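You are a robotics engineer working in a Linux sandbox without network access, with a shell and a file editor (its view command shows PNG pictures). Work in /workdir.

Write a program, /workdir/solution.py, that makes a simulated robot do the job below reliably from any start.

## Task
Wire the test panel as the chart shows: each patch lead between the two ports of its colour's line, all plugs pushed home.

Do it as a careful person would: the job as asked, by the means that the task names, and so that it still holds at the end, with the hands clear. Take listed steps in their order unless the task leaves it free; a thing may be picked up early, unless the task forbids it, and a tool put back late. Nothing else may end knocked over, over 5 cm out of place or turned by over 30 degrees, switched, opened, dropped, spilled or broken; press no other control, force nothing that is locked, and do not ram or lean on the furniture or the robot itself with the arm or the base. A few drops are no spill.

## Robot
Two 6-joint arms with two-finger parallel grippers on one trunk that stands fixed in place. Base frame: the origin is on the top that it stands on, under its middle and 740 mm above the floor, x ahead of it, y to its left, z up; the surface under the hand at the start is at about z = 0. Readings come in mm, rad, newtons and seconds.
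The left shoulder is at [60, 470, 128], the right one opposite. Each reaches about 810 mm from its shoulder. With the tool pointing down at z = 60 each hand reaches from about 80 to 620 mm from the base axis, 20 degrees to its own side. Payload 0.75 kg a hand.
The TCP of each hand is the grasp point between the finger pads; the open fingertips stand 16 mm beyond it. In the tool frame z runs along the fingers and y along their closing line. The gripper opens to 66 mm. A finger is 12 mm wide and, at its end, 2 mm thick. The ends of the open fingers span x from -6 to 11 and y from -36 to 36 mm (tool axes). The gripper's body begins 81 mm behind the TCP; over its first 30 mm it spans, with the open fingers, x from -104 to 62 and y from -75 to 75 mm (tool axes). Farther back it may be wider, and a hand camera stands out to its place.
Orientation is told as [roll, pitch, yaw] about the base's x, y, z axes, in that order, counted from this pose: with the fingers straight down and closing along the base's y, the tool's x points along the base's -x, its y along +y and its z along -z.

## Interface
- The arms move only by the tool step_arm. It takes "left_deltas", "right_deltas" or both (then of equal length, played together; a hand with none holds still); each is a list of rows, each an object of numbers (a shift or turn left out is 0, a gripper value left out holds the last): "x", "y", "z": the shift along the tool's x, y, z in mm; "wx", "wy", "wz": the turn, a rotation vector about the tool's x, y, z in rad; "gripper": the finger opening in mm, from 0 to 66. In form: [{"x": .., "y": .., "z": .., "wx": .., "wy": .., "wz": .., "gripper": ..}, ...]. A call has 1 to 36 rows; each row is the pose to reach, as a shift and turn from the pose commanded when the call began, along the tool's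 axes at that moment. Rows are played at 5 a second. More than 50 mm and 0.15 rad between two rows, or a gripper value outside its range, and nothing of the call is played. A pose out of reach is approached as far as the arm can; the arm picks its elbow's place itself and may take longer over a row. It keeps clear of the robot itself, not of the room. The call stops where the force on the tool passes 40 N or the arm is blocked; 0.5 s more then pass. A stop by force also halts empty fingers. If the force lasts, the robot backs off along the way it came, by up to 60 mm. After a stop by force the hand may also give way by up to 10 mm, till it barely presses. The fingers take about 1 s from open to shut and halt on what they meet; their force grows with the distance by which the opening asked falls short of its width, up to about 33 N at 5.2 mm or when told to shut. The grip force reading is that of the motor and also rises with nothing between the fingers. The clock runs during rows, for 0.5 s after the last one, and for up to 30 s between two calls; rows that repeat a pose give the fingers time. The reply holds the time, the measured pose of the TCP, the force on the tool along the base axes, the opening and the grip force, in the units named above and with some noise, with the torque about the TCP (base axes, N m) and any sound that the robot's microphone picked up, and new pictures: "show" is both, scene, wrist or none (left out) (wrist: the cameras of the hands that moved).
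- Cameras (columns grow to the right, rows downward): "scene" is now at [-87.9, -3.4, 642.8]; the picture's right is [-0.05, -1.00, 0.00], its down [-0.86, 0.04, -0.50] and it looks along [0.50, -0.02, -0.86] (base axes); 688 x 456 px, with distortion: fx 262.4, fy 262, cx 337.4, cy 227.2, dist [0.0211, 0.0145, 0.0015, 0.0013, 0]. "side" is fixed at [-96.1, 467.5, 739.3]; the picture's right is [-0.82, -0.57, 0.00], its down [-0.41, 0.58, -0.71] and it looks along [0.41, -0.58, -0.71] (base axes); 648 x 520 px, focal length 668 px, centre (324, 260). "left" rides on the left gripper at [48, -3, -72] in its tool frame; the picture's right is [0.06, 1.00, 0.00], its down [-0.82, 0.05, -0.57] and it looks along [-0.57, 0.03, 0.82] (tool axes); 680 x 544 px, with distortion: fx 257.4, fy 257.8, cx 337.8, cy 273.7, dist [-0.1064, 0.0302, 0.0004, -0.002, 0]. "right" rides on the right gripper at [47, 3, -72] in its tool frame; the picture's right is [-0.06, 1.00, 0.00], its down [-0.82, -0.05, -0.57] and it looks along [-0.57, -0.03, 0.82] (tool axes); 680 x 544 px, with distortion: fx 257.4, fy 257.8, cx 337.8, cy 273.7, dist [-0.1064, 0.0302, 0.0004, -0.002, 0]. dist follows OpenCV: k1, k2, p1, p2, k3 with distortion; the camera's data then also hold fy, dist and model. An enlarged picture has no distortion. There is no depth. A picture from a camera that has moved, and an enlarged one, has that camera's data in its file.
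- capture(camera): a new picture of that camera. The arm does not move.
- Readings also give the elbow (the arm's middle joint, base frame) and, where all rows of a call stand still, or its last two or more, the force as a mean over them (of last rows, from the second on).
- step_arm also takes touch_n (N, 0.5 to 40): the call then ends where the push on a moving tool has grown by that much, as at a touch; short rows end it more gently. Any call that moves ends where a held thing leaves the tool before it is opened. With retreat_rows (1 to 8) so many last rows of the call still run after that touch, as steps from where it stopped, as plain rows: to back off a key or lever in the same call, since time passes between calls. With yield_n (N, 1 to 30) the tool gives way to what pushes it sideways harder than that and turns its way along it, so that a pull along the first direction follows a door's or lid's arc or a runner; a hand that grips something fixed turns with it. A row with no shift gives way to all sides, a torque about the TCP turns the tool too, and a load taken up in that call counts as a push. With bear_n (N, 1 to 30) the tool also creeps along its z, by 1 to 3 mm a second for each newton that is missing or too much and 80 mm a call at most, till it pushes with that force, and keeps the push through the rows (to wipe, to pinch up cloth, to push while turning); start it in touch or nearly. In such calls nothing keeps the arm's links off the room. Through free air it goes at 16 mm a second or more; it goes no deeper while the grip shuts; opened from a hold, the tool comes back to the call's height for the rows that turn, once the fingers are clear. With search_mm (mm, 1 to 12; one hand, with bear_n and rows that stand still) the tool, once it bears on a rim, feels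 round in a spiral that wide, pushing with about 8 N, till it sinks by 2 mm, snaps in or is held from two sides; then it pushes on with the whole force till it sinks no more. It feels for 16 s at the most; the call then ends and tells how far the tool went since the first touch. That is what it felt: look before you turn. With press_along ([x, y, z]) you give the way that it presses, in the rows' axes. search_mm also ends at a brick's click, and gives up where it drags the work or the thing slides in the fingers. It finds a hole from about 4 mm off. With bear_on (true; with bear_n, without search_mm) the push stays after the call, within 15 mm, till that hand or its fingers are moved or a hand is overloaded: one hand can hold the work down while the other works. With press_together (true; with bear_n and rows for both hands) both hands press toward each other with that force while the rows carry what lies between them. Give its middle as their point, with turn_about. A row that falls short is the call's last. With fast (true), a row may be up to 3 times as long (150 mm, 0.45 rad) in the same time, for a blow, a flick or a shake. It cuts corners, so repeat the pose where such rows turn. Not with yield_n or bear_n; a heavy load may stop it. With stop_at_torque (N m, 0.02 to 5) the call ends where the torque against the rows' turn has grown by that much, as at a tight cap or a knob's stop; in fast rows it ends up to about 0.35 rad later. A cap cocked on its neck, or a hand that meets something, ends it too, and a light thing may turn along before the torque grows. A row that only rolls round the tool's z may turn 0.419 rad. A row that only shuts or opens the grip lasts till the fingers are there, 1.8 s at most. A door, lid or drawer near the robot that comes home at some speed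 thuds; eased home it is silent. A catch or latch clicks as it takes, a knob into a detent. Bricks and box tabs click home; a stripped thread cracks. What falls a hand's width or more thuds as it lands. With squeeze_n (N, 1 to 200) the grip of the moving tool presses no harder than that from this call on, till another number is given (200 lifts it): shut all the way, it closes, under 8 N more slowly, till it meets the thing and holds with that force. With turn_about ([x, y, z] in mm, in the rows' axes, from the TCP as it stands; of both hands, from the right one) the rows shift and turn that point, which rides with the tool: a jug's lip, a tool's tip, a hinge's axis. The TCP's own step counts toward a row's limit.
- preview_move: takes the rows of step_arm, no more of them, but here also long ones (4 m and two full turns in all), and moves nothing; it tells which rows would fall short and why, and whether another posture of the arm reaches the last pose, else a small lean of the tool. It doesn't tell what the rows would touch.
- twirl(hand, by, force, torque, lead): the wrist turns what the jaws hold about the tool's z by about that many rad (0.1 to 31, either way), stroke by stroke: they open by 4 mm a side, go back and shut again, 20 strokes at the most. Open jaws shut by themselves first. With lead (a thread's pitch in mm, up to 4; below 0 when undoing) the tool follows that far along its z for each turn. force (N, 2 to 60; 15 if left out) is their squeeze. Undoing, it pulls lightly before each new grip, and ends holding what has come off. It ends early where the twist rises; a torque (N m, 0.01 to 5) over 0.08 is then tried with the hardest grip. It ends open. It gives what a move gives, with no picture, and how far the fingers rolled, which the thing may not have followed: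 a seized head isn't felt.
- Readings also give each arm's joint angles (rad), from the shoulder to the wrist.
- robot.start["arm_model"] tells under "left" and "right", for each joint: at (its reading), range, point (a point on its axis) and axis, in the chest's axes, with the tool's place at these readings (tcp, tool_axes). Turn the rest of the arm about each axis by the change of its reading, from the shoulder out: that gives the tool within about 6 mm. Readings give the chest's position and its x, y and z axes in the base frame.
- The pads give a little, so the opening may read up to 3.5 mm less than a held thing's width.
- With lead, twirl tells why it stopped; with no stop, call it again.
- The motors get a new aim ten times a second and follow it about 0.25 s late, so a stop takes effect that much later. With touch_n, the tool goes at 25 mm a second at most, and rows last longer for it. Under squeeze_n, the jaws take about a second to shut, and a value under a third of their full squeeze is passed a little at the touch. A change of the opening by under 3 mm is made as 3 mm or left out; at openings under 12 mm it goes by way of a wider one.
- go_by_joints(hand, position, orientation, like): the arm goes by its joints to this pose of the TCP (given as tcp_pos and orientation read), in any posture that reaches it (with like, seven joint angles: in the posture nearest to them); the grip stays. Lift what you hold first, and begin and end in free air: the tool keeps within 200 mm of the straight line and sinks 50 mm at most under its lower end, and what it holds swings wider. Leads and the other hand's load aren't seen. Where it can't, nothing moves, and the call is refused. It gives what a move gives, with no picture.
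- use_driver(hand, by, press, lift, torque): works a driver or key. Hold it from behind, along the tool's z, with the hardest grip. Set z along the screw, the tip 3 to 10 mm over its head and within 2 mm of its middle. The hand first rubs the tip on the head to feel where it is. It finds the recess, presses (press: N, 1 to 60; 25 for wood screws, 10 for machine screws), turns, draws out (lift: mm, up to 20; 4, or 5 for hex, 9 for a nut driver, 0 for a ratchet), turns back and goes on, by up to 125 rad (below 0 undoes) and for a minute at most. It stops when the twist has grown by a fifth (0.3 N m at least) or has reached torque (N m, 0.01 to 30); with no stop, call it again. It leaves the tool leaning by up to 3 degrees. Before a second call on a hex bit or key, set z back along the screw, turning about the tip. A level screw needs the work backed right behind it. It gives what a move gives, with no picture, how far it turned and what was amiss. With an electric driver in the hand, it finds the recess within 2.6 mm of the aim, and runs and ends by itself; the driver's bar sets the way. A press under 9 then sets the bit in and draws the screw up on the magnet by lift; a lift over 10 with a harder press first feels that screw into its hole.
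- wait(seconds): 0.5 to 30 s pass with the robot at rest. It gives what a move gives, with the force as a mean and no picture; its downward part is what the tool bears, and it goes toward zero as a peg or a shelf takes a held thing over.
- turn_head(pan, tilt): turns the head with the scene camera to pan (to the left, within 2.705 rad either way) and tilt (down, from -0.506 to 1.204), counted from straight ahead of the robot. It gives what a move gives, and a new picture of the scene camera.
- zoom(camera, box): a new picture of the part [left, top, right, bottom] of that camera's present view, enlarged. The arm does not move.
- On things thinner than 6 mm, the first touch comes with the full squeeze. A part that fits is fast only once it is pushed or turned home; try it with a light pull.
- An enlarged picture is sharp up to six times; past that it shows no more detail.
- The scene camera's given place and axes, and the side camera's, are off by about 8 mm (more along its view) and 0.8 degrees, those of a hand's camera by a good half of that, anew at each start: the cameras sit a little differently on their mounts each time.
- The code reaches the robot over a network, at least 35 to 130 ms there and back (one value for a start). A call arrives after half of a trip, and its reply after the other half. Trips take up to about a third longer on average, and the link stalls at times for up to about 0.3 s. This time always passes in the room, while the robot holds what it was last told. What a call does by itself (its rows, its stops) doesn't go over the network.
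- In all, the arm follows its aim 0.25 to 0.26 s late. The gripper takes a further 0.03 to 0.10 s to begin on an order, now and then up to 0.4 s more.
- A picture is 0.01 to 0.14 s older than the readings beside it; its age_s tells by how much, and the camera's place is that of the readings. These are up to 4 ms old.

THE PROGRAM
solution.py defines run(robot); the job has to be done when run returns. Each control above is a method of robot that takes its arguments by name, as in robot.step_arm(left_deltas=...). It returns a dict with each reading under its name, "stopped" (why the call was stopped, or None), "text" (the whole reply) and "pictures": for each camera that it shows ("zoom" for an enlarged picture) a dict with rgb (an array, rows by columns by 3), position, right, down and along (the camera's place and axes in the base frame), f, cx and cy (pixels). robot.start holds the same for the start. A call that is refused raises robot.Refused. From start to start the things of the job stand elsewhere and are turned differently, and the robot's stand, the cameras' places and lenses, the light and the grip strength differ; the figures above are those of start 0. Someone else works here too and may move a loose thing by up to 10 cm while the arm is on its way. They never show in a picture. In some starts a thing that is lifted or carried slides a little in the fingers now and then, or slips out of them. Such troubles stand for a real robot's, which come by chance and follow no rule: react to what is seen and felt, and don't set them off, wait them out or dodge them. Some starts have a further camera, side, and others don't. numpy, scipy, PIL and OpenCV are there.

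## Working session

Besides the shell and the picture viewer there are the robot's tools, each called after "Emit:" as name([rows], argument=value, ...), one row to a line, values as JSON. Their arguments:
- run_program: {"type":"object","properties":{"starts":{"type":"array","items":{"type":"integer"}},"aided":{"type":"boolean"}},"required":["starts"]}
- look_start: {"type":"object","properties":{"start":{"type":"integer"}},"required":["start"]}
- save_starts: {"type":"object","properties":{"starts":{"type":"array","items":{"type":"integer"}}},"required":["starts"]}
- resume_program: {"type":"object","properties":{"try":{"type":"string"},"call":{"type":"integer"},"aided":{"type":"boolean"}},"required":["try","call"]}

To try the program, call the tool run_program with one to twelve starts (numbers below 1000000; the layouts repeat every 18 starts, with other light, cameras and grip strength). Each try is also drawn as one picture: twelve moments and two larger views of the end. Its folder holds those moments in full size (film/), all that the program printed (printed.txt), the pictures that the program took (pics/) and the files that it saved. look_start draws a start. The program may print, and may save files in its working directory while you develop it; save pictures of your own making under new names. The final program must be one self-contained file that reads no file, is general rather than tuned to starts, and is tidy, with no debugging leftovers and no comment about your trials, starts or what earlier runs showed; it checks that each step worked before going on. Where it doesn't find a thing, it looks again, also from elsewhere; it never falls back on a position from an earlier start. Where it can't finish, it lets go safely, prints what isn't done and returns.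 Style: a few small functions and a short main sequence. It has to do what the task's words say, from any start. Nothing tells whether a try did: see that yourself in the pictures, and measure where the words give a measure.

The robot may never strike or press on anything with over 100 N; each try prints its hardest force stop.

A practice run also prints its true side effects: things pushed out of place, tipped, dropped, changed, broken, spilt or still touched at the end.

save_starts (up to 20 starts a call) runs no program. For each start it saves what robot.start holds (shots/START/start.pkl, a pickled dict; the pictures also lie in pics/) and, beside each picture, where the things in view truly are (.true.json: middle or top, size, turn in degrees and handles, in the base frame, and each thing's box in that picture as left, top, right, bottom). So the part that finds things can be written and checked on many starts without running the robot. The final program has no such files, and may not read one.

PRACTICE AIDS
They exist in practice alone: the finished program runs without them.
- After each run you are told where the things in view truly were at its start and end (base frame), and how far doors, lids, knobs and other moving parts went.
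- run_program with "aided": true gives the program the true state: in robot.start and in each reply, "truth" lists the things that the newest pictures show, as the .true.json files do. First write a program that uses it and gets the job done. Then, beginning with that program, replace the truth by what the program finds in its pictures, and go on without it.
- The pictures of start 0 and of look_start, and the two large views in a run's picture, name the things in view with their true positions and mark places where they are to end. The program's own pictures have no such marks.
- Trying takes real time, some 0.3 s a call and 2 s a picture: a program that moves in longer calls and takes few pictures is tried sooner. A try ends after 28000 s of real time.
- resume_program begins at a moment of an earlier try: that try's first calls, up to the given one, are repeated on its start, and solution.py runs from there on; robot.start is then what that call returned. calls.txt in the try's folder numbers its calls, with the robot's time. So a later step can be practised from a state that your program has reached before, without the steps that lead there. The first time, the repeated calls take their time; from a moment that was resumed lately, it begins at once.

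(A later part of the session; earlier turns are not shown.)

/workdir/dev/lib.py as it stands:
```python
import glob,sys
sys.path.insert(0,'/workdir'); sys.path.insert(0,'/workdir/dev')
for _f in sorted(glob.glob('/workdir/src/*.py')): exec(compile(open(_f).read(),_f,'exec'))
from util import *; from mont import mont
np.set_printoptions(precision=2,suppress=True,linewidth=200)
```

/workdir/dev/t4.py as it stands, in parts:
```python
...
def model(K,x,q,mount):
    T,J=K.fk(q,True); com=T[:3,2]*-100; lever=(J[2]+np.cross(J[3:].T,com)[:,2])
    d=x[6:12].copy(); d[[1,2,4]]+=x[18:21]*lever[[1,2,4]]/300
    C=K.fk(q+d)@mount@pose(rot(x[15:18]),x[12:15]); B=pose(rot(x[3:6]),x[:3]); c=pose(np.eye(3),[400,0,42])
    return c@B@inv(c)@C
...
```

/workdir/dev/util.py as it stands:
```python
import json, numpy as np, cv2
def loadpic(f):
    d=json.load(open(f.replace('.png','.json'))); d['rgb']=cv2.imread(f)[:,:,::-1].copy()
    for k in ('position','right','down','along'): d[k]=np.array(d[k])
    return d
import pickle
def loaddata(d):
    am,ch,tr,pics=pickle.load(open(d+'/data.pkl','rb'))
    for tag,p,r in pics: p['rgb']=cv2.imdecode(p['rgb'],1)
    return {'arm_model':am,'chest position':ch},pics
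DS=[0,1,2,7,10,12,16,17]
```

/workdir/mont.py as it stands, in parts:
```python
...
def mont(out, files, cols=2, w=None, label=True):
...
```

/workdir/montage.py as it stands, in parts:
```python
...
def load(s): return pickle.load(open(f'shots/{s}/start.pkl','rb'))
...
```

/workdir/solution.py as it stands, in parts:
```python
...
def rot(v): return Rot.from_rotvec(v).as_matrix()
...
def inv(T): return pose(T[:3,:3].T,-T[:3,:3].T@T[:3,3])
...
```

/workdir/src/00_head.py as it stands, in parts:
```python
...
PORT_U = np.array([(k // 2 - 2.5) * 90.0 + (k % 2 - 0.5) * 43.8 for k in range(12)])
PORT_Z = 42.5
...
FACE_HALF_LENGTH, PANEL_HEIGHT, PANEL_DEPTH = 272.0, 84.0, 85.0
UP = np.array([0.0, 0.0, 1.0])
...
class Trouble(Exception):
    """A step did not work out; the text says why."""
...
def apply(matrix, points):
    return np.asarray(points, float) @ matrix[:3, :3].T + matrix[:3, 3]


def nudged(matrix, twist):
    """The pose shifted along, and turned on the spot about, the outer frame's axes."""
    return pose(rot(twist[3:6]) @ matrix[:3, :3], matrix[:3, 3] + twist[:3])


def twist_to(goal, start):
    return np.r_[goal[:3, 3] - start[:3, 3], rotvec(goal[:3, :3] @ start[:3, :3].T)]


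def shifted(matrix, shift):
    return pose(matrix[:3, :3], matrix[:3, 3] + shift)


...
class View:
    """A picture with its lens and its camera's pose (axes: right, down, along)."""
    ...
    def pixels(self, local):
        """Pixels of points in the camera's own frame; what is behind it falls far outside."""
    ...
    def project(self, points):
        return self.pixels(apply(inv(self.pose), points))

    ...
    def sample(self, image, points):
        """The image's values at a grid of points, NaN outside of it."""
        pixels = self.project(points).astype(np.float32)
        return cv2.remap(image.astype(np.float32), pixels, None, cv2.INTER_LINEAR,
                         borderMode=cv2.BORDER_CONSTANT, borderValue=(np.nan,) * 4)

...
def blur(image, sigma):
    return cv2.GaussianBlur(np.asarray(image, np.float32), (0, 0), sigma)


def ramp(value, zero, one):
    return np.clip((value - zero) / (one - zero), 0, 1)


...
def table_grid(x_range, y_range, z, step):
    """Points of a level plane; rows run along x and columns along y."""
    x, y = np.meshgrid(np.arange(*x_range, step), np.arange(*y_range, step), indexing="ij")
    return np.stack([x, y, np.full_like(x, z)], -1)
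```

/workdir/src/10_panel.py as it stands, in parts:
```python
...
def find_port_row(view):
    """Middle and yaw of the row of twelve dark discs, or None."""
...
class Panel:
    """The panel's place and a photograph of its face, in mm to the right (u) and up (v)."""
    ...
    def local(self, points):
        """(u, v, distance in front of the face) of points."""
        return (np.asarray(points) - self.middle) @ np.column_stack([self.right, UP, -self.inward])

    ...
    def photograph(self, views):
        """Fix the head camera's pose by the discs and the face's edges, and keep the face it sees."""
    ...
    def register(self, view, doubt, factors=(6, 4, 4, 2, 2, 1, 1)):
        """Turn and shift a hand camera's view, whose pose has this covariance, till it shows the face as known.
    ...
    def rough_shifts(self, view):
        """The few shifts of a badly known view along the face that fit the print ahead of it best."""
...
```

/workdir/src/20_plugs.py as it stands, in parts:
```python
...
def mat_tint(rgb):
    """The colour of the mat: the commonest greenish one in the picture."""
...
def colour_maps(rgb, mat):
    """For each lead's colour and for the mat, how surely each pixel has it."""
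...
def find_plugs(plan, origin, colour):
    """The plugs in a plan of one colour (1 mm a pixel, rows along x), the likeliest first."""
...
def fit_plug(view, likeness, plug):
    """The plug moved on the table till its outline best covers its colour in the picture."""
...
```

View /workdir/view/a.png

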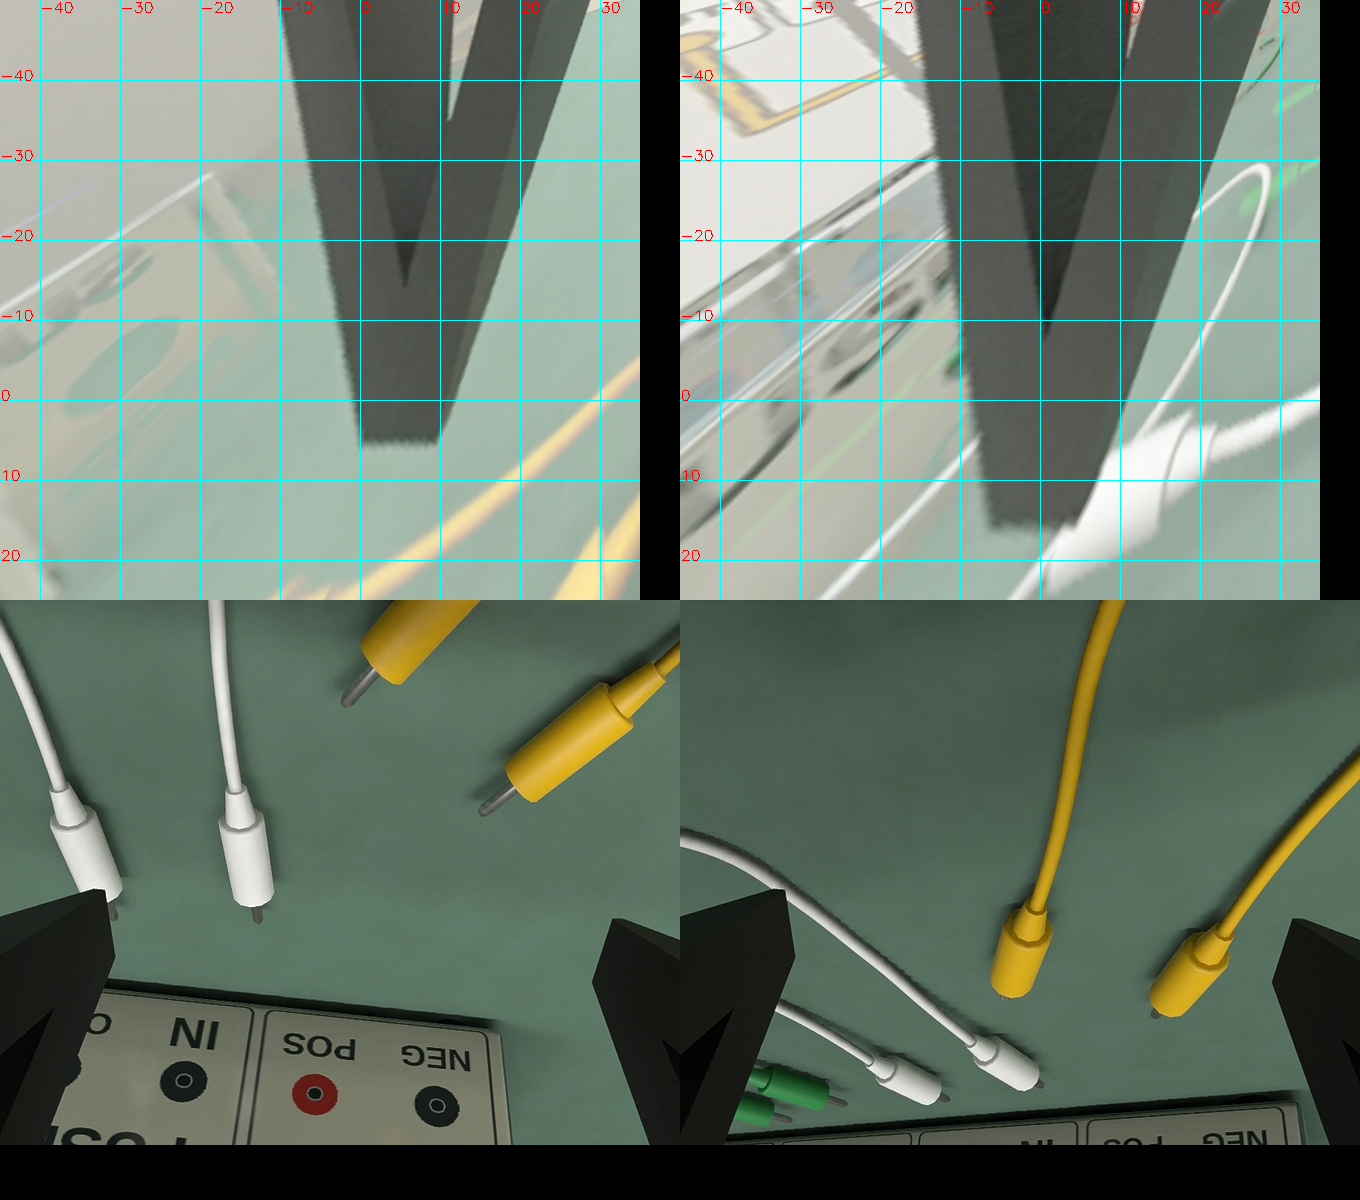

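```bash
cd /workdir; cat > src/30_arm.py <<'EOF'


# ---------------------------------------------------------------- the arms

FINGER_TIP, FINGER_HALF_WIDTH = 16.0, 5.5
SHOULDER_LIMIT = 1.31

# How far each joint's command has to lead it downward and upward (rad), and the change per 100 mm of lever.
PLAY = np.array([[-3.5, -24.5, -9.2, -2.5, -4.0, -3.0], [3.5, 9.7, 7.9, 2.5, 4.0, 3.0]]) / 1000
PLAY_BY_LEVER = np.array([[0, -9.5, 2.9, 0, 0, 0], [0, -3.3, 2.9, 0, 0, 0]]) / 1000

# What is unknown at first: the panel's frame against the base, the joints' zeros, the camera's mount.
ARM_DOUBT = np.r_[25.0, 25.0, 1.5, 0.003, 0.003, 0.025, 0.02, 0.01, 0.01, 0.06, 0.06, 0.06, [8.0] * 3, [0.02] * 3]
VIEW_DOUBT = np.diag(np.repeat((0.3, 0.002), 3) ** 2)


def tool_axes(yaw, tilt, roll=0.0):
    """Fingers down, tilted forward, rolled about the forward line and then turned."""
    return rot(yaw * UP) @ rot((roll, 0, 0)) @ rot((0, -tilt, 0)) @ TOOL_DOWN


class Chain:
    """An arm's six joints and the tool pose that they are read to give."""

    def __init__(self, model, chest):
        self.used = np.flatnonzero(np.linalg.norm(model["axis"], axis=1))
        self.at, self.range, self.axes = (np.array(model[name])[self.used] for name in ("at", "range", "axis"))
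        self.axes /= np.linalg.norm(self.axes, axis=1, keepdims=True)
        self.points = np.array(model["point"])[self.used] + chest
        self.tool = pose(Rotation.from_matrix(np.transpose(model["tool_axes"])).as_matrix(), np.add(model["tcp"], chest))

    def forward(self, joints):
        """The tool's pose and its slopes (6 x 6) by the joints."""
        link, axes, points = np.eye(4), [], []
        for axis, point, angle in zip(self.axes, self.points, joints - self.at):
            axes.append(link[:3, :3] @ axis)
            points.append(apply(link, point))
            turn = rot(axis * angle)
            link = link @ pose(turn, point - turn @ point)
        tool = link @ self.tool
        return tool, np.hstack([np.cross(axes, tool[:3, 3] - points), axes]).T

    def solve(self, goal, joints):
        """The joints nearest to the given ones that reach the goal, or None."""
        scale = np.repeat((1.0, 200.0), 3)
        for _ in range(25):
            tool, slopes = self.forward(joints)
            miss, slopes = twist_to(goal, tool) * scale, slopes * scale[:, None]
            if np.abs(miss).max() < 0.02:
                return joints
            step = np.linalg.solve(slopes.T @ slopes + 25 * np.eye(6), slopes.T @ miss)
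            joints = np.clip(joints + step * min(1.0, 0.4 / np.abs(step).max()), *self.range.T)
        return None


class Hand:
    """One arm with its gripper and camera, moved by where its fingers truly are."""

    def __init__(self, robot, side, panel):
        self.robot, self.side, self.panel = robot, side, panel
        self.sign = 1.0 if side == "left" else -1.0
        self.chain = Chain(robot.start["arm_model"][side], np.array(robot.start["chest position"]))
        self.take_reading(robot.start)
        self.told_mount = inv(self.chain.forward(self.joints)[0]) @ View(robot.start["pictures"][side]).read
        self.mount = self.told_mount
        self.errors, self.doubt = np.zeros(18), np.diag(ARM_DOUBT ** 2)
        self.lead, self.last_way, self.play_scale = np.zeros(6), np.zeros(6), np.ones(6)

    def take_reading(self, reading):
        self.reading, self.width = reading, reading[self.side + "_grip_width"]
        turn = Rotation.from_euler("xyz", reading[self.side + "_orientation"]).as_matrix()
        coarse = np.array(reading[self.side + "_joint angles"])[self.chain.used]
        fine = self.chain.solve(pose(turn @ TOOL_DOWN, reading[self.side + "_tcp_pos"]), coarse)
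        self.joints = coarse if fine is None else fine

    def corrections(self, errors):
        """The true camera pose is `before` @ (tool pose of the corrected joints) @ `after`."""
        anchor = pose(np.eye(3), self.panel.middle)
        return nudged(anchor, errors[:6]) @ inv(anchor), self.told_mount @ nudged(np.eye(4), errors[12:])

    def camera(self, errors):
        before, after = self.corrections(errors)
        return before @ self.chain.forward(self.joints + errors[6:12])[0] @ after

    @property
    def pose(self):
        return self.camera(self.errors) @ inv(self.mount)

    def joints_for(self, goal, near=None):
        """The joint readings at which the tool truly has this pose, or None if it is out of reach."""
        before, after = self.corrections(self.errors)
        zeros = self.errors[6:12]
        joints = self.chain.solve(inv(before) @ goal @ self.mount @ inv(after), (self.joints if near is None else near) + zeros)
        return None if joints is None or joints[0] - zeros[0] > SHOULDER_LIMIT else joints - zeros

    def play(self, joints):
        """The least and the greatest lead of the commands over joints at rest."""
        edges = PLAY + PLAY_BY_LEVER * (abs(self.chain.forward(joints)[1][2, 1]) - 450) / 100
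        return edges.mean(0) + (edges - edges.mean(0)) * self.play_scale

    def plan(self, goals, step):
        """Commanded poses along straight lines through the goals, and the joints' last command."""
        start, joints, lead, poses = self.pose, self.joints, self.lead, []
        for goal in goals:
            twist = twist_to(goal, start)
            count = int(np.ceil(max(np.linalg.norm(twist[:3]) / step, np.linalg.norm(twist[3:]) / 0.08, 0.5)))
            for fraction in np.arange(1, count + 1) / count:
                before, joints = joints, self.joints_for(nudged(start, twist * fraction), joints)
                if joints is None:
                    raise Trouble(f"the {self.side} hand cannot reach {np.round(goal[:3, 3])}")
                low, high = self.play(joints)
                way = (joints - before) * count
                lead = np.where(way > 0.0025, high, np.where(way < -0.0025, low, lead))
                poses.append(self.chain.forward(joints + lead)[0])
            start = goal
        return poses, joints + lead, np.sign(way) * (np.abs(way) > 0.0025)

    def move(self, *goals, step=25.0, grip=None, free=True):
        """Go through the goals; `free` tells that nothing is expected to hold the tool back."""
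        poses, command, way = self.plan(goals, step)
        origin, before = self.chain.forward(self.joints + self.lead)[0], self.joints
        poses += poses[-1:] * 2
        while poses:
            chunk, poses = poses[:36], poses[36:]
            steps = [twist_to(inv(origin) @ target, np.eye(4)) for target in chunk]
            self.play_rows(steps, grip)
            origin = chunk[-1]
            if self.reading["stopped"] or "out of reach" in self.reading["text"]:
                self.lead = np.zeros(6)
                raise Trouble(f"the {self.side} hand was stopped: {self.reading['stopped'] or 'out of reach'}")
        self.lead = command - self.joints
        if free:
            self.learn_play(way, np.abs(self.joints - before))

    def learn_play(self, way, travel):
        """A joint that has just moved trails its command by its play: correct the books and the play by that."""
        low, high = self.play(self.joints)
        moved = (travel > 0.002) & (way != 0)
        surprise = self.lead - np.where(moved, np.where(way > 0, high, low), np.clip(self.lead, low, high))
        turned = moved & (way == -self.last_way) & (travel < 0.15)
        self.play_scale = np.clip(self.play_scale + 0.3 * turned * way * surprise / (high - low), 0.6, 1.5)
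        self.lead = self.lead - surprise * np.where(travel > 0.03, 1.0, 0.6)
        self.last_way = np.where(moved, way, self.last_way)

    def play_rows(self, steps, grip=None, **options):
        rows = [dict(zip(("x", "y", "z", "wx", "wy", "wz"), map(float, step))) for step in steps]
        if grip is not None:
            rows = [{**row, "gripper": float(grip)} for row in rows]
        self.take_reading(self.robot.step_arm(**{self.side + "_deltas": rows}, **options))

    def set_grip(self, opening):
        self.play_rows(np.zeros((3, 6)), opening)

    def settle(self, goal, tolerance, tries=4):
        for _ in range(tries):
            if np.linalg.norm(self.pose[:3, 3] - goal[:3, 3]) < tolerance:
                break
            self.move(goal, step=8.0)

    def look(self, box=None):
        """A picture from the hand's camera, whole or enlarged, with its true pose."""
        reply = self.robot.zoom(camera=self.side, box=box) if box else self.robot.capture(camera=self.side)
        self.take_reading(reply if self.side + "_tcp_pos" in reply else self.reading)
        view = View(reply["pictures"]["zoom" if box else self.side])
        view.pose = self.camera(self.errors)
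        return view

    def camera_slopes(self, errors):
        centre = self.camera(errors)
        return np.transpose([twist_to(self.camera(errors + step), centre) for step in np.diag(ARM_DOUBT * 1e-3)]) / (ARM_DOUBT * 1e-3)

    def locate(self, view, lost=False):
        """Register the view against the panel's face and learn the arm's errors from it; tells if that worked."""
        slopes = self.camera_slopes(self.errors)
        doubt, guess = slopes @ self.doubt @ slopes.T + 4 * VIEW_DOUBT, view.pose
        if lost:
            trials = []
            for shift in self.panel.rough_shifts(view):
                view.pose = shifted(guess, shift)
                trials.append((self.panel.register(view, doubt, (8, 8, 6, 6, 4, 4, 4, 2, 2))[1], view.pose))
            view.pose = max(trials, key=lambda trial: trial[0])[1]
        weight, agreeing = self.panel.register(view, doubt, (4, 4, 2, 2, 1, 1) if np.trace(doubt) > 3 else (2, 1, 1))
        if agreeing < (300 if lost else 25):
            view.pose = guess
            return False
        noise = np.linalg.inv(weight / 4 + 0.1 * np.linalg.inv(doubt)) + VIEW_DOUBT
        self.doubt += np.diag(np.minimum(ARM_DOUBT, np.tile(np.repeat((5.0, 0.01), 3), 3)) * 0.01) ** 2
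        errors = self.errors
        for _ in range(3):
            slopes = self.camera_slopes(errors)
            gain = self.doubt @ slopes.T @ np.linalg.inv(slopes @ self.doubt @ slopes.T + noise)
            errors = self.errors + gain @ (twist_to(view.pose, self.camera(errors)) + slopes @ (errors - self.errors))
        self.errors, self.doubt = errors, self.doubt - gain @ slopes @ self.doubt
        return True

    def find_fingertips(self, views):
        """Place the camera on the hand by the open fingers' corners, which stay dark in all the views."""
        level = np.max([blur(view.rgb[..., 1], 0.7) / np.percentile(view.rgb[..., 1], 75) for view in views], 0)
        corners = np.array([(FINGER_HALF_WIDTH, side * self.width / 2, FINGER_TIP) for side in (-1, 1)])
        told = views[0].pixels(apply(inv(self.told_mount), corners))
        rows, columns = np.nonzero(cv2.morphologyEx(np.uint8(level < 0.5), cv2.MORPH_OPEN, np.ones((2, 2))))
        seen = []
        for inward, (column, row) in zip((1, -1), told):
            near = ((columns - told[:, 0].mean()) * inward < 0) & (np.abs(rows - row) < 130)
            if not near.any():
                raise Trouble(f"the {self.side} hand's fingertips are not to be seen")
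            reach = columns[near] * inward - rows[near]
            best = reach >= reach.max() - 1
            seen.append((columns[near][best].mean(), rows[near][best].mean()))
        doubt = np.repeat((6.0, 0.008), 3)

        def misses(step):
            return np.r_[(views[0].pixels(apply(inv(nudged(self.told_mount, step * doubt)), corners)) - seen).ravel(), step]

        fit = least_squares(misses, np.zeros(6))
        if np.abs(fit.x).max() > 4:
            raise Trouble(f"the {self.side} hand's fingertips are not where they can be")
        self.mount = nudged(self.told_mount, fit.x * doubt)
EOF
cat > dev/build.sh <<'EOF'
#!/bin/bash
# build.sh [dev files...] : production source followed by development overrides
cd /workdir; cat src/*.py "$@" > solution.py; python3 -m py_compile solution.py
EOF
chmod +x dev/build.sh
cat > /tmp/a.py <<'EOF'
import sys; sys.path.insert(0,'dev')
from lib import *
class Fake: pass
for s in DS:
    st,pics=loaddata(f'runs/008_start{s}')
    w=View(pics[1][1]); P=Panel(*find_port_row(w)); P.photograph([View(p) for t,p,_ in pics if t=='panel'])
    for h in ('left','right'):
        L=[(p,r) for t,p,r in pics if t==h]; rb=Fake(); rb.start={**L[0][1],**st,'pictures':{h:L[0][0]}}
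        H=Hand(rb,h,P); o=[]; t0=time.time()
        for k in (0,6,1,2,3,4,5):
            p,r=L[k]; H.take_reading(r); v=View(p); v.pose=g=H.camera(H.errors); ok=H.locate(v,k==0); o.append(np.linalg.norm(twist_to(v.pose,g)[:3]) if ok else np.nan)
        H.take_reading(L[0][1]); H.find_fingertips([View(p) for t,p,_ in pics if t==h+'_tips'])
        print(s,h,np.array(o),'mount',twist_to(H.mount,H.told_mount)*[1,1,1,57,57,57],'tcp',twist_to(H.pose,H.chain.forward(H.joints)[0])[:3]-H.errors[:3],round(time.time()-t0,1))
EOF
sed -i '1a import time' dev/lib.py; python3 /tmp/a.py
```

```text
Traceback (most recent call last):
  File "/tmp/a.py", line 12, in <module>
    H.take_reading(L[0][1]); H.find_fingertips([View(p) for t,p,_ in pics if t==h+'_tips'])
                             ~~~~~~~~~~~~~~~~~^^^^^^^^^^^^^^^^^^^^^^^^^^^^^^^^^^^^^^^^^^^^^
  File "/workdir/src/30_arm.py", line 217, in find_fingertips
    raise Trouble(f"the {self.side} hand's fingertips are not where they can be")
lib.Trouble: the left hand's fingertips are not where they can be
```

```bash
cd /workdir; cat > /tmp/b.py <<'EOF'
import sys; sys.path.insert(0,'dev')
from lib import *
out=[]
for s in DS[:6]:
    st,pics=loaddata(f'runs/008_start{s}')
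    for h in ('left','right'):
        views=[View(p) for t,p,_ in pics if t==h+'_tips']
        level = np.max([blur(view.rgb[..., 1], 0.7) / np.percentile(view.rgb[..., 1], 75) for view in views], 0)
        im=cv2.cvtColor(np.uint8(np.clip(level*200,0,255)),cv2.COLOR_GRAY2BGR); im[level<.5,2]=150; out.append(im)
mont('view/a.png',out,4,400)
EOF
python3 /tmp/b.py
```

```text
(no output)
```

View /workdir/view/a.png

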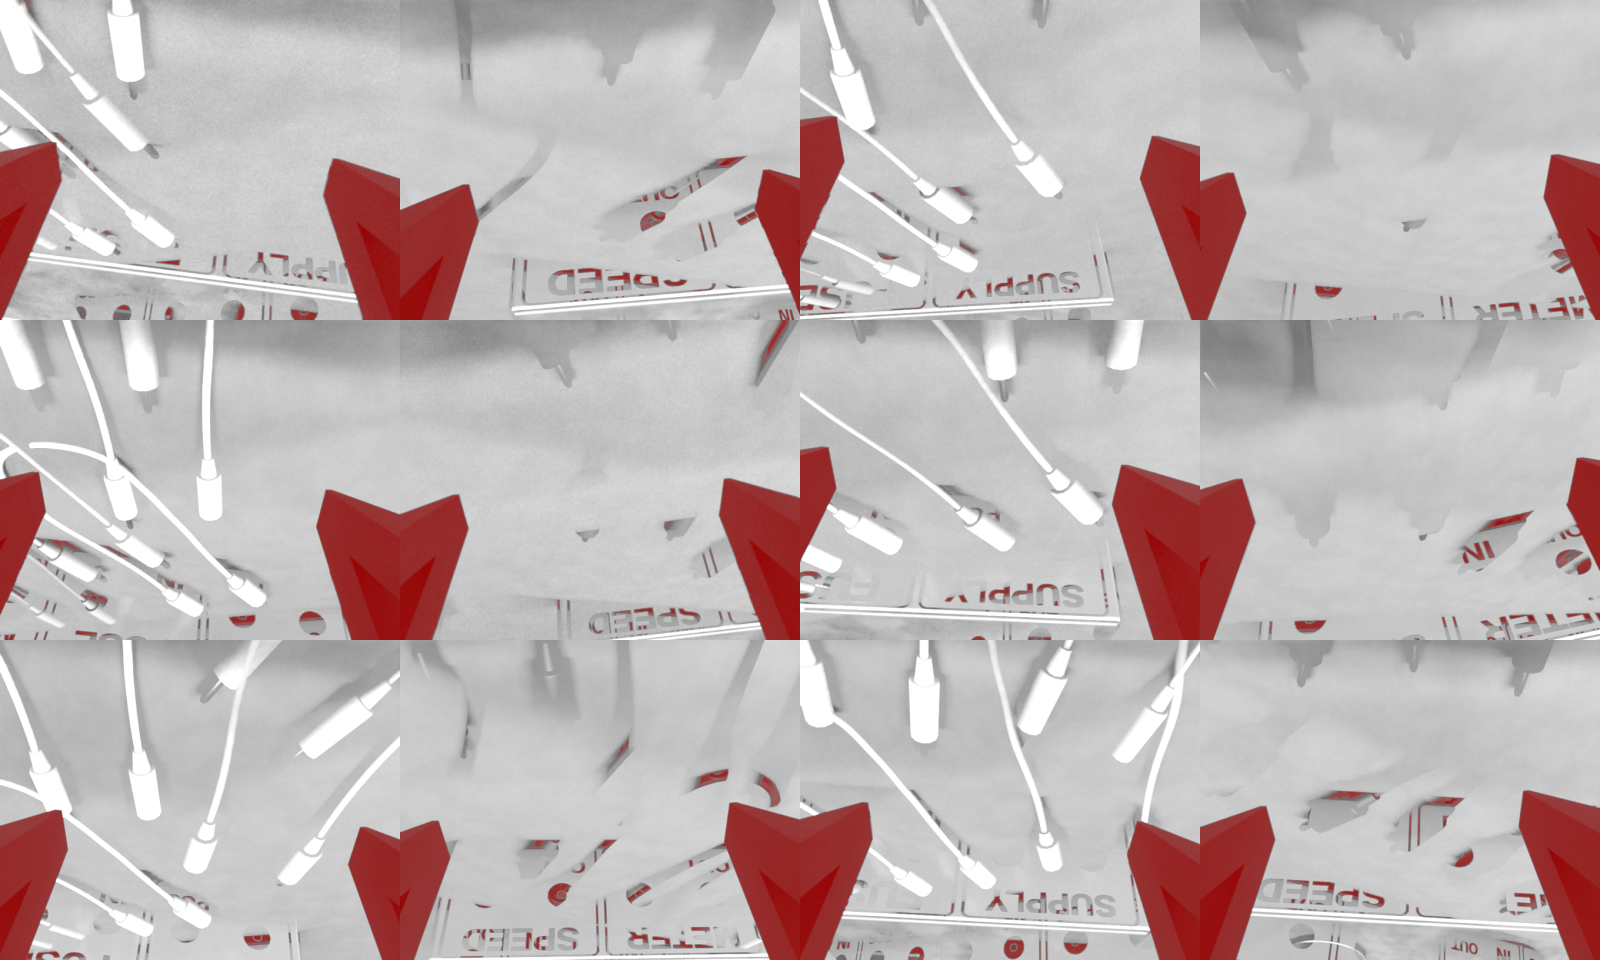

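```bash
cd /workdir; cat > /tmp/edit.py <<'EOF'
s=open('src/30_arm.py').read()
a=s.index("        told = views[0].pixels(apply(inv(self.told_mount), corners))"); b=s.index("        doubt = np.repeat((6.0, 0.008), 3)")
s=s[:a]+'''        _, patches, sizes, middles = cv2.connectedComponentsWithStats(np.uint8(level < 0.45))
        fingers = sorted(1 + np.argsort(-sizes[1:, cv2.CC_STAT_AREA])[:2], key=lambda patch: middles[patch, 0])
        if len(fingers) < 2:
            raise Trouble(f"the {self.side} hand's fingertips are not to be seen")
        seen = []
        for inward, patch in zip((1, -1), fingers):
            rows, columns = np.nonzero(patches == patch)
            reach = columns * inward - rows
            seen.append((columns[reach >= reach.max() - 1].mean(), rows[reach >= reach.max() - 1].mean()))
'''+s[b:]
open('src/30_arm.py','w').write(s)
EOF
python3 /tmp/edit.py; python3 /tmp/a.py
```

```text
0 left [11.94  1.13  1.74  0.29  0.49  0.63  0.36] mount [-2.87  1.55 -3.79  0.02 -0.04 -0.08] tcp [-2.27 -9.94  2.06] 1.5
0 right [14.23  1.36  2.39  0.22  0.81  0.99  0.3 ] mount [-0.44 -2.44  3.37  0.1   0.01 -0.14] tcp [-4.3   0.55 -1.59] 1.3
1 left [8.51 4.51 0.64 1.05 1.03 0.93 0.39] mount [-11.33   1.64   4.4    0.04  -0.08  -0.17] tcp [-0.36  9.43  1.68] 1.2
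1 right [12.11  6.25  1.37  2.21  1.21  0.71  0.39] mount [-6.08  2.27  8.38 -0.05 -0.02  0.03] tcp [-6.35 -1.76  0.84] 1.1
2 left [16.89  1.22  0.92  0.77  0.63  0.98  0.47] mount [-3.05  4.34  0.77  0.07 -0.02 -0.28] tcp [-10.39  -4.68  -3.88] 1.2
2 right [17.25  3.45  1.75  1.13  0.62  0.72  0.09] mount [-0.99  2.38 -6.31 -0.13 -0.04  0.22] tcp [-4.69  2.79  0.66] 1.3
7 left [19.58  4.12  1.58  0.46  0.42  0.65  0.16] mount [-8.43  5.57 -2.29 -0.02 -0.08 -0.13] tcp [-5.86  1.46 -1.54] 1.5
7 right [24.1   9.3   2.52  2.02  0.67  1.96  0.41] mount [-9.66 -2.47  9.37 -0.12 -0.04  0.36] tcp [-16.36  14.59  -1.49] 1.2
10 left [18.7   0.89  0.45  1.48  0.86  0.48  0.31] mount [-1.8  -2.02  6.62  0.07  0.01 -0.08] tcp [-7.97 -3.23 -1.06] 1.2
10 right [10.04  3.32  0.54  0.2   1.    0.66  0.63] mount [-3.3   3.75  2.37 -0.15 -0.02  0.21] tcp [3.86 2.19 1.67] 1.3
12 left [24.24  3.15  1.74  1.28  0.67  1.03  0.06] mount [ 1.73 -0.55 -3.13  0.28  0.   -0.59] tcp [ 5.87 -2.71  2.97] 1.2
12 right [13.9   7.08  1.66  2.05  1.54  0.51  0.14] mount [  0.5    2.26 -10.57  -0.12  -0.04   0.22] tcp [ 2.56 -4.23 -1.4 ] 1.2
16 left [16.92  1.68  1.79  0.53  0.23  0.43  0.19] mount [ 0.26  1.01 -4.05 -0.01 -0.01 -0.  ] tcp [ -9.65 -10.54  -1.32] 1.2
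16 right [11.17  0.3   0.76   nan  0.46  0.95  0.26] mount [-3.52 -0.81  0.61 -0.11 -0.03  0.25] tcp [-5.86 -0.93 -0.66] 1.2
17 left [33.63  1.56  1.75  0.45  1.03  1.23  0.09] mount [ 7.31  2.51 -7.23 -0.31  0.03  0.54] tcp [ 0.76 -6.02 -3.69] 1.2
17 right [34.02  2.78  1.19  0.81  0.56  1.42  0.6 ] mount [-5.   -3.47  1.95 -0.12 -0.04  0.37] tcp [ 0.44 12.39  0.9 ] 1.4
```

```bash
cd /workdir; cat > dev/e9.py <<'EOF'


def run(robot):
    import pickle
    P=Panel(np.array([400.,0,42.5]),0.); L=Hand(robot,'left',P); R=Hand(robot,'right',P); out=[]
    R.move(pose(tool_axes(0,0),[300,-400,250]))
    robot.turn_head(pan=0,tilt=0.95)
    for yaw,tilt,g in ((0,-35,24),(-90,0,24),(0,20,12)):
        G=pose(tool_axes(np.radians(yaw),np.radians(tilt)),[270 if tilt else 260,60,170 if tilt<10 else 90]); L.move(G,grip=g); L.settle(G,1.0)
        print(L.pose[:3,3]-G[:3,3])
        v=View(robot.capture(camera='scene')['pictures']['scene'])
        r=robot.zoom(camera='scene',box=v.box(apply(L.pose,[[x,y,z] for x in (-110,70) for y in (-90,90) for z in (-130,30)])))
        out.append((r['pictures']['zoom'],L.pose)); print(list(r.keys()))
    pickle.dump(out,open('g.pkl','wb'))
EOF
dev/build.sh dev/e9.py
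```

```text
(no output)
```

Emit:
run_program(starts=[10])

```text
start 10: the program ran to its end; ended at 31 s after 20 calls; force stops 0; side effects: none; picture: runs/012_start10/film.png
truly, at the start (base frame, mm): red patch lead middle [286.0, -78.0, 3.0]; red panel plug middle [380.0, -46.0, 7.0], turned -85.0 degrees; red panel plug middle [384.0, -93.0, 7.0], turned -85.0 degrees; yellow patch lead middle [234.0, 283.0, 3.0]; yellow panel plug middle [327.0, 248.0, 7.0], turned -124.0 degrees; yellow panel plug middle [300.0, 208.0, 7.0], turned -124.0 degrees; green patch lead middle [288.0, 15.0, 3.0]; green panel plug middle [373.0, 67.0, 7.0], turned -72.0 degrees; green panel plug middle [387.0, 21.0, 7.0], turned -72.0 degrees; blue patch lead middle [240.0, -236.0, 3.0]; blue panel plug middle [335.0, -206.0, 7.0], turned -86.0 degrees; blue panel plug middle [338.0, -254.0, 7.0], turned -86.0 degrees; white patch lead middle [281.0, 136.0, 3.0]; white panel plug middle [374.0, 170.0, 7.0], turned -84.0 degrees; white panel plug middle [379.0, 123.0, 7.0], turned -84.0 degrees; black patch lead middle [294.0, -150.0, 3.0]
truly, at the end (base frame, mm): red patch lead middle [286.0, -78.0, 3.0]; red panel plug middle [380.0, -46.0, 7.0], turned -85.0 degrees; red panel plug middle [384.0, -93.0, 7.0], turned -85.0 degrees; yellow patch lead middle [234.0, 283.0, 3.0]; yellow panel plug middle [327.0, 248.0, 7.0], turned -124.0 degrees; yellow panel plug middle [300.0, 208.0, 7.0], turned -124.0 degrees; green patch lead middle [288.0, 15.0, 3.0]; green panel plug middle [373.0, 67.0, 7.0], turned -72.0 degrees; green panel plug middle [387.0, 21.0, 7.0], turned -72.0 degrees; blue patch lead middle [240.0, -236.0, 3.0]; blue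 panel plug middle [335.0, -206.0, 7.0], turned -86.0 degrees; blue panel plug middle [338.0, -254.0, 7.0], turned -86.0 degrees; white patch lead middle [281.0, 136.0, 3.0]; white panel plug middle [374.0, 170.0, 7.0], turned -84.0 degrees; white panel plug middle [379.0, 123.0, 7.0], turned -84.0 degrees; black patch lead middle [294.0, -150.0, 3.0]
[-4.99972201e-01 -6.99868652e-01  1.20288158e-04]
['stopped', 'text', '3.90 times; it has an f, cx and cy of its own', 'pictures']
[-0.20017306  0.40016612 -1.59996212]
['stopped', 'text', '3.01 times; it has an f, cx and cy of its own', 'pictures']
[-0.80010142  1.00016612 -1.99987824]
['stopped', 'text', '3.74 times; it has an f, cx and cy of its own', 'pictures']
```

```bash
cd /workdir; cat > /tmp/b.py <<'EOF'
import sys; sys.path.insert(0,'dev')
from lib import *
G=pickle.load(open('runs/012_start10/g.pkl','rb')); out=[]
for k,(p,T) in enumerate(G):
    v=View(p); v.pose=inv(T)@v.read
    z,a=np.mgrid[-120:30:.25,-110:90:.25]
    f=np.nan_to_num(v.sample(v.rgb,np.dstack([a,0*a,z] if k==1 else [0*a,a,z])))
    f=np.uint8(255*(f/255)**.5)[:,:,::-1].copy()
    for j in range(-100,90,20): cv2.line(f,(int((j+110)*4),0),(int((j+110)*4),600),(255,255,0),1); cv2.putText(f,str(j),(int((j+110)*4),12),0,.5,(0,0,255))
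    for j in range(-100,30,20): cv2.line(f,(0,int((j+120)*4)),(800,int((j+120)*4)),(255,255,0),1); cv2.putText(f,str(j),(0,int((j+120)*4)),0,.5,(0,0,255))
    out.append(f if k<2 else v.rgb[:,:,::-1])
out.append(cv2.imread('start0/pics/000_side.png'))
mont('view/a.png',out,2)
EOF
python3 /tmp/b.py
```

```text
(no output)
```

View /workdir/view/a.png

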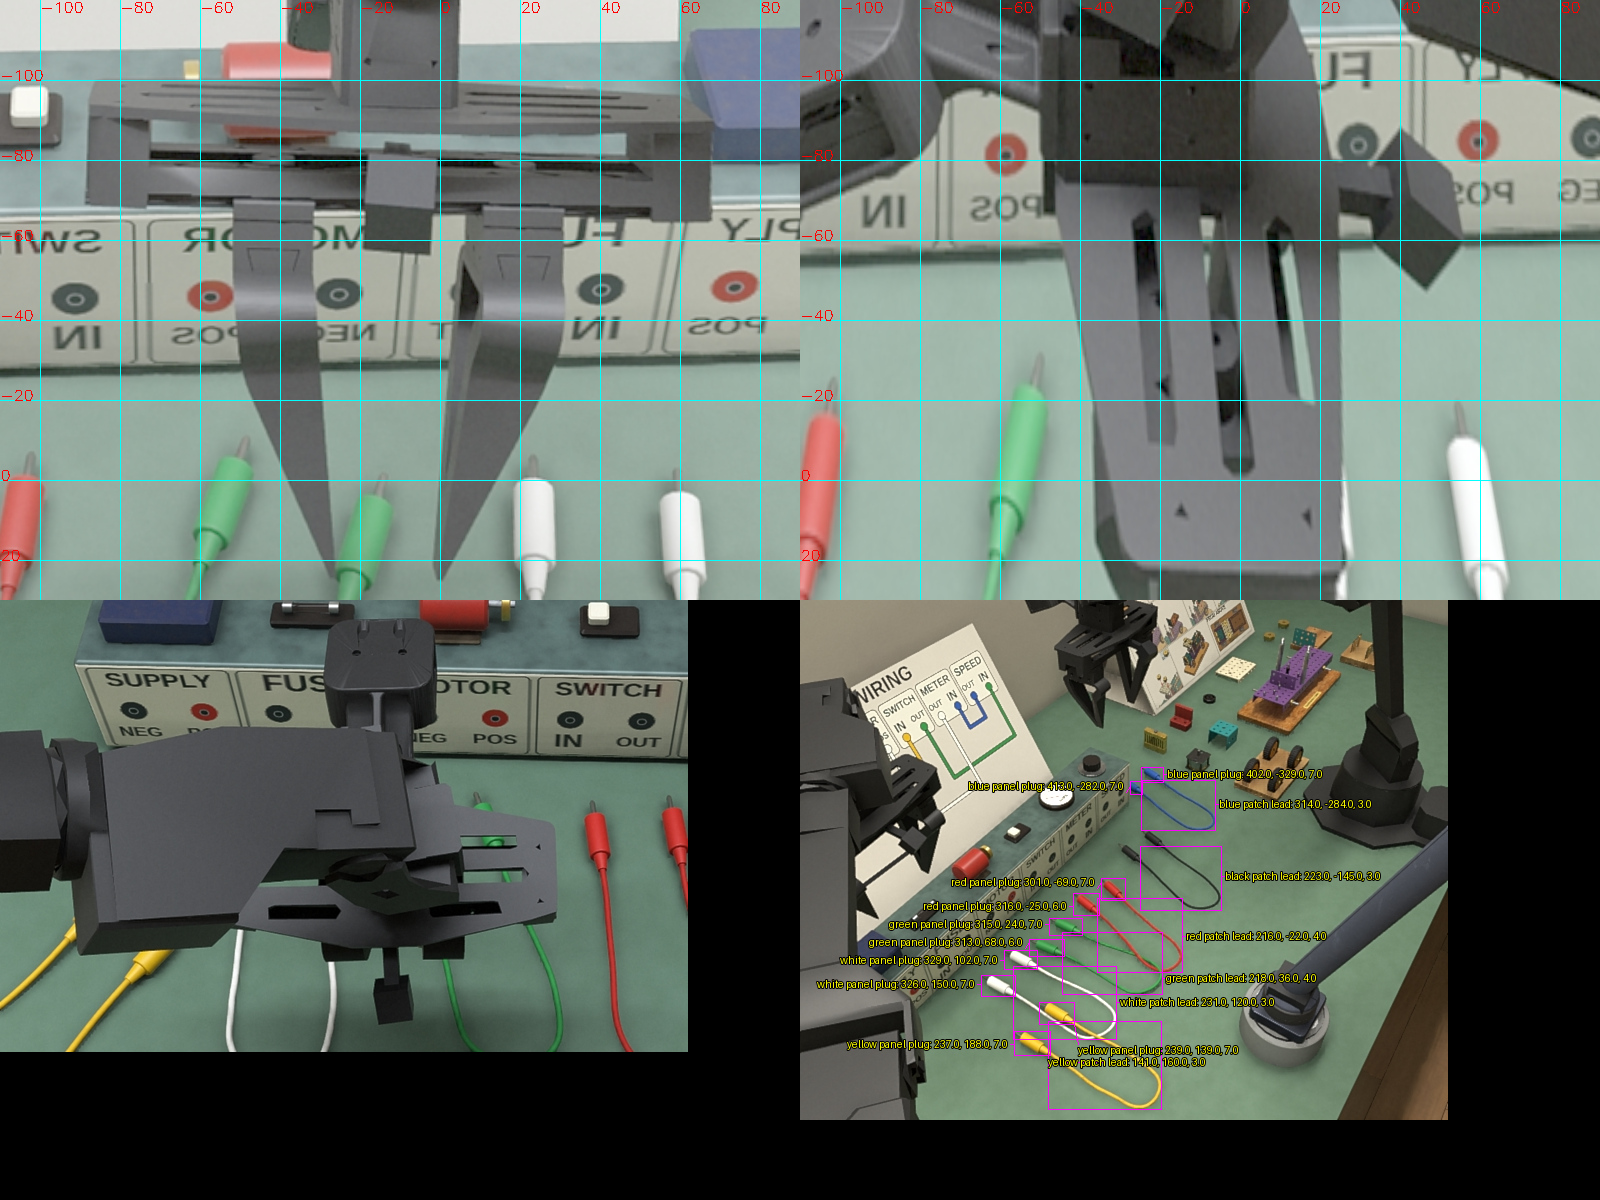

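```bash
cd /workdir; cat > src/40_survey.py <<'EOF'


# ---------------------------------------------------------------- the head camera

class Head:
    """The head camera, turned to the work once and then placed by the panel."""

    def __init__(self, robot, pan, tilt):
        self.robot = robot
        self.whole = View(robot.turn_head(pan=pan, tilt=tilt)["pictures"]["scene"])

    def look(self, points):
        """An enlarged picture that holds the points."""
        view = View(self.robot.zoom(camera="scene", box=self.whole.box(points))["pictures"]["zoom"])
        view.pose = self.whole.pose
        return view


def corners(*ranges):
    return np.array(list(itertools.product(*ranges)), float)


def find_panel(robot):
    """The head camera's view of the work and the panel in it."""
    for pan, tilt in ((0.0, 0.95), (0.0, 0.85), (0.2, 0.95), (-0.2, 0.95)):
        head = Head(robot, pan, tilt)
        row = find_port_row(head.look(corners((340, 540), (-380, 420), (0, 60))))
        if row is None:
            continue
        panel = Panel(*row)
        views = [head.look(panel.point(*corners((u - 125, u + 125), (-55, 55)).T)) for u in (-185, 0, 185)]
        try:
            panel.photograph(views)
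        except Trouble:
            continue
        head.whole.pose = views[0].pose
        return head, panel
    raise Trouble("the panel was not found")


def panel_mask(view, panel):
    """The pixels of a view that show the panel or the things on it."""
    mask = np.zeros(view.rgb.shape[:2], np.uint8)
    for half, top, front in ((FACE_HALF_LENGTH + 1, PANEL_HEIGHT, 3.0), (FACE_HALF_LENGTH - 12, KNOB_HEIGHT, -15.0)):
        outline = view.project(panel.point(*corners((-half, half), (-PORT_Z, top - PORT_Z), (-PANEL_DEPTH, front)).T))
        cv2.fillConvexPoly(mask, cv2.convexHull(np.int32(outline)), 1)
    return mask > 0


class Survey:
    """What lies on the mat: a plan of each colour (1 mm a pixel) and the loose plugs."""

    def __init__(self, head, panel):
        self.grid = table_grid((50.0, panel.middle[0] + 90), (-440.0, 440.0), RADIUS, 1.0)
        self.origin = self.grid[0, 0]
        self.views = [head.look(corners((70, panel.middle[0] + 60), span, (0,))) for span in ((-420, 40), (-40, 420))]
        self.maps = []
        for view in self.views:
            seen = ~panel_mask(view, panel)
            self.maps.append({name: image * seen for name, image in colour_maps(view.rgb, mat_tint(view.rgb)).items()})
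        self.plans = {}
        for name in (*COLOURS, "mat"):
            right, left = (view.sample(maps[name], self.grid) for view, maps in zip(self.views, self.maps))
            self.plans[name] = np.nan_to_num(np.where(self.grid[..., 1] < 0, right, left))
        self.plugs = {colour: self.find(colour) for colour in COLOURS}

    def cells(self, points):
        cells = np.rint(np.asarray(points)[..., :2] - self.origin[:2]).astype(int)
        return tuple(np.moveaxis(np.clip(cells, 0, np.array(self.grid.shape[:2]) - 1), -1, 0))

    def find(self, colour):
        """The plugs of a colour that have a cord, the surest first."""
        mask = np.uint8(self.plans[colour] > 0.5)
        thin = mask > cv2.dilate(cv2.morphologyEx(mask, cv2.MORPH_OPEN, np.ones((7, 7))), np.ones((7, 7)))
        parts = cv2.connectedComponents(cv2.dilate(mask, np.ones((7, 7))))[1]
        plugs = []
        for rough in find_plugs(self.plans[colour], self.origin, colour)[:8]:
            which = int(rough.centre[1] >= 0)
            plug = fit_plug(self.views[which], self.maps[which][colour], rough)
            cord = np.sum(thin & (parts == parts[self.cells(plug.centre)]))
            plug.score = (plug.score + rough.score) / 2 - 0.4 * ramp(cord, 300, 50)
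            plugs.append(plug)
        return sorted((plug for plug in plugs if plug.score > 0.6), key=lambda plug: -plug.score)
EOF
sed -i 's/^FACE_HALF_LENGTH, PANEL_HEIGHT, PANEL_DEPTH = .*/FACE_HALF_LENGTH, PANEL_HEIGHT, PANEL_DEPTH, KNOB_HEIGHT = 272.0, 84.0, 85.0, 122.0/' src/00_head.py
cat > src/50_skills.py <<'EOF'


# ---------------------------------------------------------------- handling a plug

TILT = np.radians(20)
OPENING, TRAVEL_HEIGHT = 25.0, 150.0


def parked(hand):
    return pose(tool_axes(0.0, 0.0), (300.0, hand.sign * 340.0, 250.0))


def travel(hand, goal, height=TRAVEL_HEIGHT, **options):
    """Up, across at the height or above, and down."""
    ends = [shifted(end, max(height - end[2, 3], 0.0) * UP) for end in (hand.pose, goal)]
    hand.move(*ends, goal, **options)


def calibrate(hand):
    """Learn the arm's errors from views of the panel's face, and the camera's place from the fingertips."""
    views, lost = [], True
    for aside, out, height, yaw, tilt, roll in ((130, 80, 170, 0, 40, 0), (200, 90, 120, -30, 30, 0), (0, 80, 110, 0, 30, -20),
                                                (120, 130, 110, 30, 20, 0), (200, 100, 120, 0, 15, 0)):
        turn = tool_axes(hand.panel.yaw + hand.sign * np.radians(yaw), np.radians(tilt), hand.sign * np.radians(roll))
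        hand.move(pose(turn, (hand.panel.middle[0] - out, hand.sign * aside, height)), step=35.0, grip=66.0)
        lost = not hand.locate(hand.look(), lost) and lost
        views.append(hand.look([198, 130, 478, 320]))
    if lost:
        raise Trouble(f"the {hand.side} hand's camera does not find the panel")
    hand.find_fingertips(views)
    hand.move(parked(hand), step=40.0)


def grasp_pose(plug, tilt):
    """The tool's pose that holds a lying plug by its middle, the fingertips down on the mat."""
    turn = tool_axes(plug.yaw, tilt)
    depth = FINGER_TIP - (RADIUS - FINGER_HALF_WIDTH * np.sin(tilt)) / np.cos(tilt)
    return pose(turn, plug.centre - depth * turn[:, 2])


def sight(hand, plug):
    """The plug as the hand's camera finds it now, at its expected place or else nearby."""
    view = hand.look()
    hand.locate(view)
    view.pose = hand.camera(hand.errors)
    likeness = colour_maps(view.rgb, mat_tint(view.rgb))[plug.colour]
    found = fit_plug(view, likeness, plug)
    if found.score < 0.75 or np.linalg.norm(found.centre - plug.centre) > 8:
        raise Trouble(f"the {plug.colour} plug is no longer where it was seen")
    return found


def pick(hand, plug, tilt):
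    """Take a lying plug between the fingertips."""
    travel(hand, shifted(grasp_pose(plug, tilt), 60 * UP), grip=OPENING, step=35.0)
    plug = sight(hand, plug)
    hand.move(shifted(grasp_pose(plug, tilt), 26 * UP), step=12.0)
    plug = sight(hand, plug)
    grasp = grasp_pose(plug, tilt)
    hand.move(shifted(grasp, 16 * UP), step=6.0)
    hand.move(shifted(grasp, 7 * UP), step=6.0)
    hand.move(shifted(grasp, -1.0 * UP), step=4.0, free=False)
    return plug
EOF
cat > dev/log.py <<'EOF'


import pickle, time
np.set_printoptions(precision=1,suppress=True,linewidth=200)
_LOG=open('log.txt','w'); KEPT=[]
def log(*a): print(*a,file=_LOG,flush=True)
def keep(tag,view,**extra):
    d=dict(view.__dict__); d['rgb']=cv2.imencode('.png',view.rgb)[1]; KEPT.append((tag,d,extra))
def dump(): pickle.dump(KEPT,open('kept.pkl','wb'))
def tw(a,b): return twist_to(a,b)*[1,1,1,57.3,57.3,57.3]
def tplugs(r,c): return [(t['centre'],t['yaw'],t['tilt']) for t in r.get('truth',[]) if t['name']==c+' panel plug']
EOF
cat > dev/e10.py <<'EOF'
CHART={'black':(0,4),'red':(1,2),'yellow':(3,6),'white':(5,8),'green':(7,11),'blue':(9,10)}
def naive(hand,plug,port):
    P=hand.panel; plug=pick(hand,plug,TILT); log(plug.colour,'port',port,'at grasp',tw(hand.pose,grasp_pose(plug,TILT)))
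    box=[278,175,398,295]
    def snap(tag):
        keep(tag,hand.look(box),colour=plug.colour,mount=hand.mount,held=held,port=port,width=hand.width,side=hand.side)
        keep(tag+'_n',hand.look())
    held=inv(hand.pose)@pose(rot(plug.yaw*UP),plug.centre); held[1,3]=0
    hand.set_grip(0); hand.set_grip(0); log(' width',hand.width,held[:3,3]); snap('shut')
    def at(out): return pose(rot(P.yaw*UP),P.port(port,out+PIN_TIP))@inv(held)
    hand.move(shifted(hand.pose,45*UP),step=12); snap('lifted')
    hand.move(shifted(at(45),12*UP),step=15); snap('far')
    for out in (22,12,8,5,2):
        hand.move(at(out),step=6); v=hand.look(); g=v.pose; ok=hand.locate(v); e=P.local(apply(hand.pose@held,[PIN_TIP,0,0]))-[PORT_U[port],0,0]
        log('  out',out,ok,tw(v.pose,g),'tip',e)
        if out in (12,2): snap('near%d'%out)
    ax=hand.pose[:3,:3].T@P.inward
    hand.play_rows(np.zeros((3,6)),bear_n=22,search_mm=3,press_along=[float(a) for a in ax]); hand.lead=np.zeros(6)
    t=hand.reading['text']; log('  ',hand.reading['stopped'],[l for l in t.split('\n') if 'heard' in l or 'first touch' in l])
    v=hand.look(); g=v.pose; W,n=P.register(v,np.diag(np.repeat((3,.02),3)**2)); log('  after',n,tw(v.pose,g),'tip',P.local(apply(v.pose@inv(hand.mount)@held,[PIN_TIP,0,0]))-[PORT_U[port],0,0]); snap('pushed')
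    hand.set_grip(OPENING); snap('open')
    hand.move(shifted(hand.pose,-12*P.inward+40*UP),step=10); snap('left')
    travel(hand,parked(hand),step=40)
def run(robot):
  try:
    P0=Panel(np.array([400.,0,42.5]),0.); hands=[Hand(robot,s,P0) for s in ('left','right')]
    for h in hands: h.move(parked(h),step=40)
    head,P=find_panel(robot)
    for h in hands: h.panel=P; calibrate(h); log(h.side,h.errors[:3],np.degrees(h.errors[6:12]),tw(h.mount,h.told_mount))
    KEPT.append(('panel',dict(middle=P.middle,yaw=P.yaw,face=P.face),{}))
    L,R=hands
    for colour,hand,port,side in (('blue',R,9,1),('blue',R,10,1),('black',R,8,1),('yellow',L,3,1),('white',L,5,1),('red',R,7,1),('green',L,6,1)):
        S=Survey(head,P); log({c:[(p.centre[:2].round().tolist(),round(np.degrees(p.yaw)),round(p.score,2)) for p in S.plugs[c]] for c in (colour,)})
        for v in S.views: keep('survey',v)
        try: naive(hand,max(S.plugs[colour][:2],key=lambda p:side*p.centre[1]),port)
        except (Trouble,ValueError) as e:
            log('TROUBLE',e); hand.set_grip(OPENING); travel(hand,parked(hand),step=40)
  finally: dump()
EOF
dev/build.sh dev/log.py dev/e10.py
```

```text
(no output)
```

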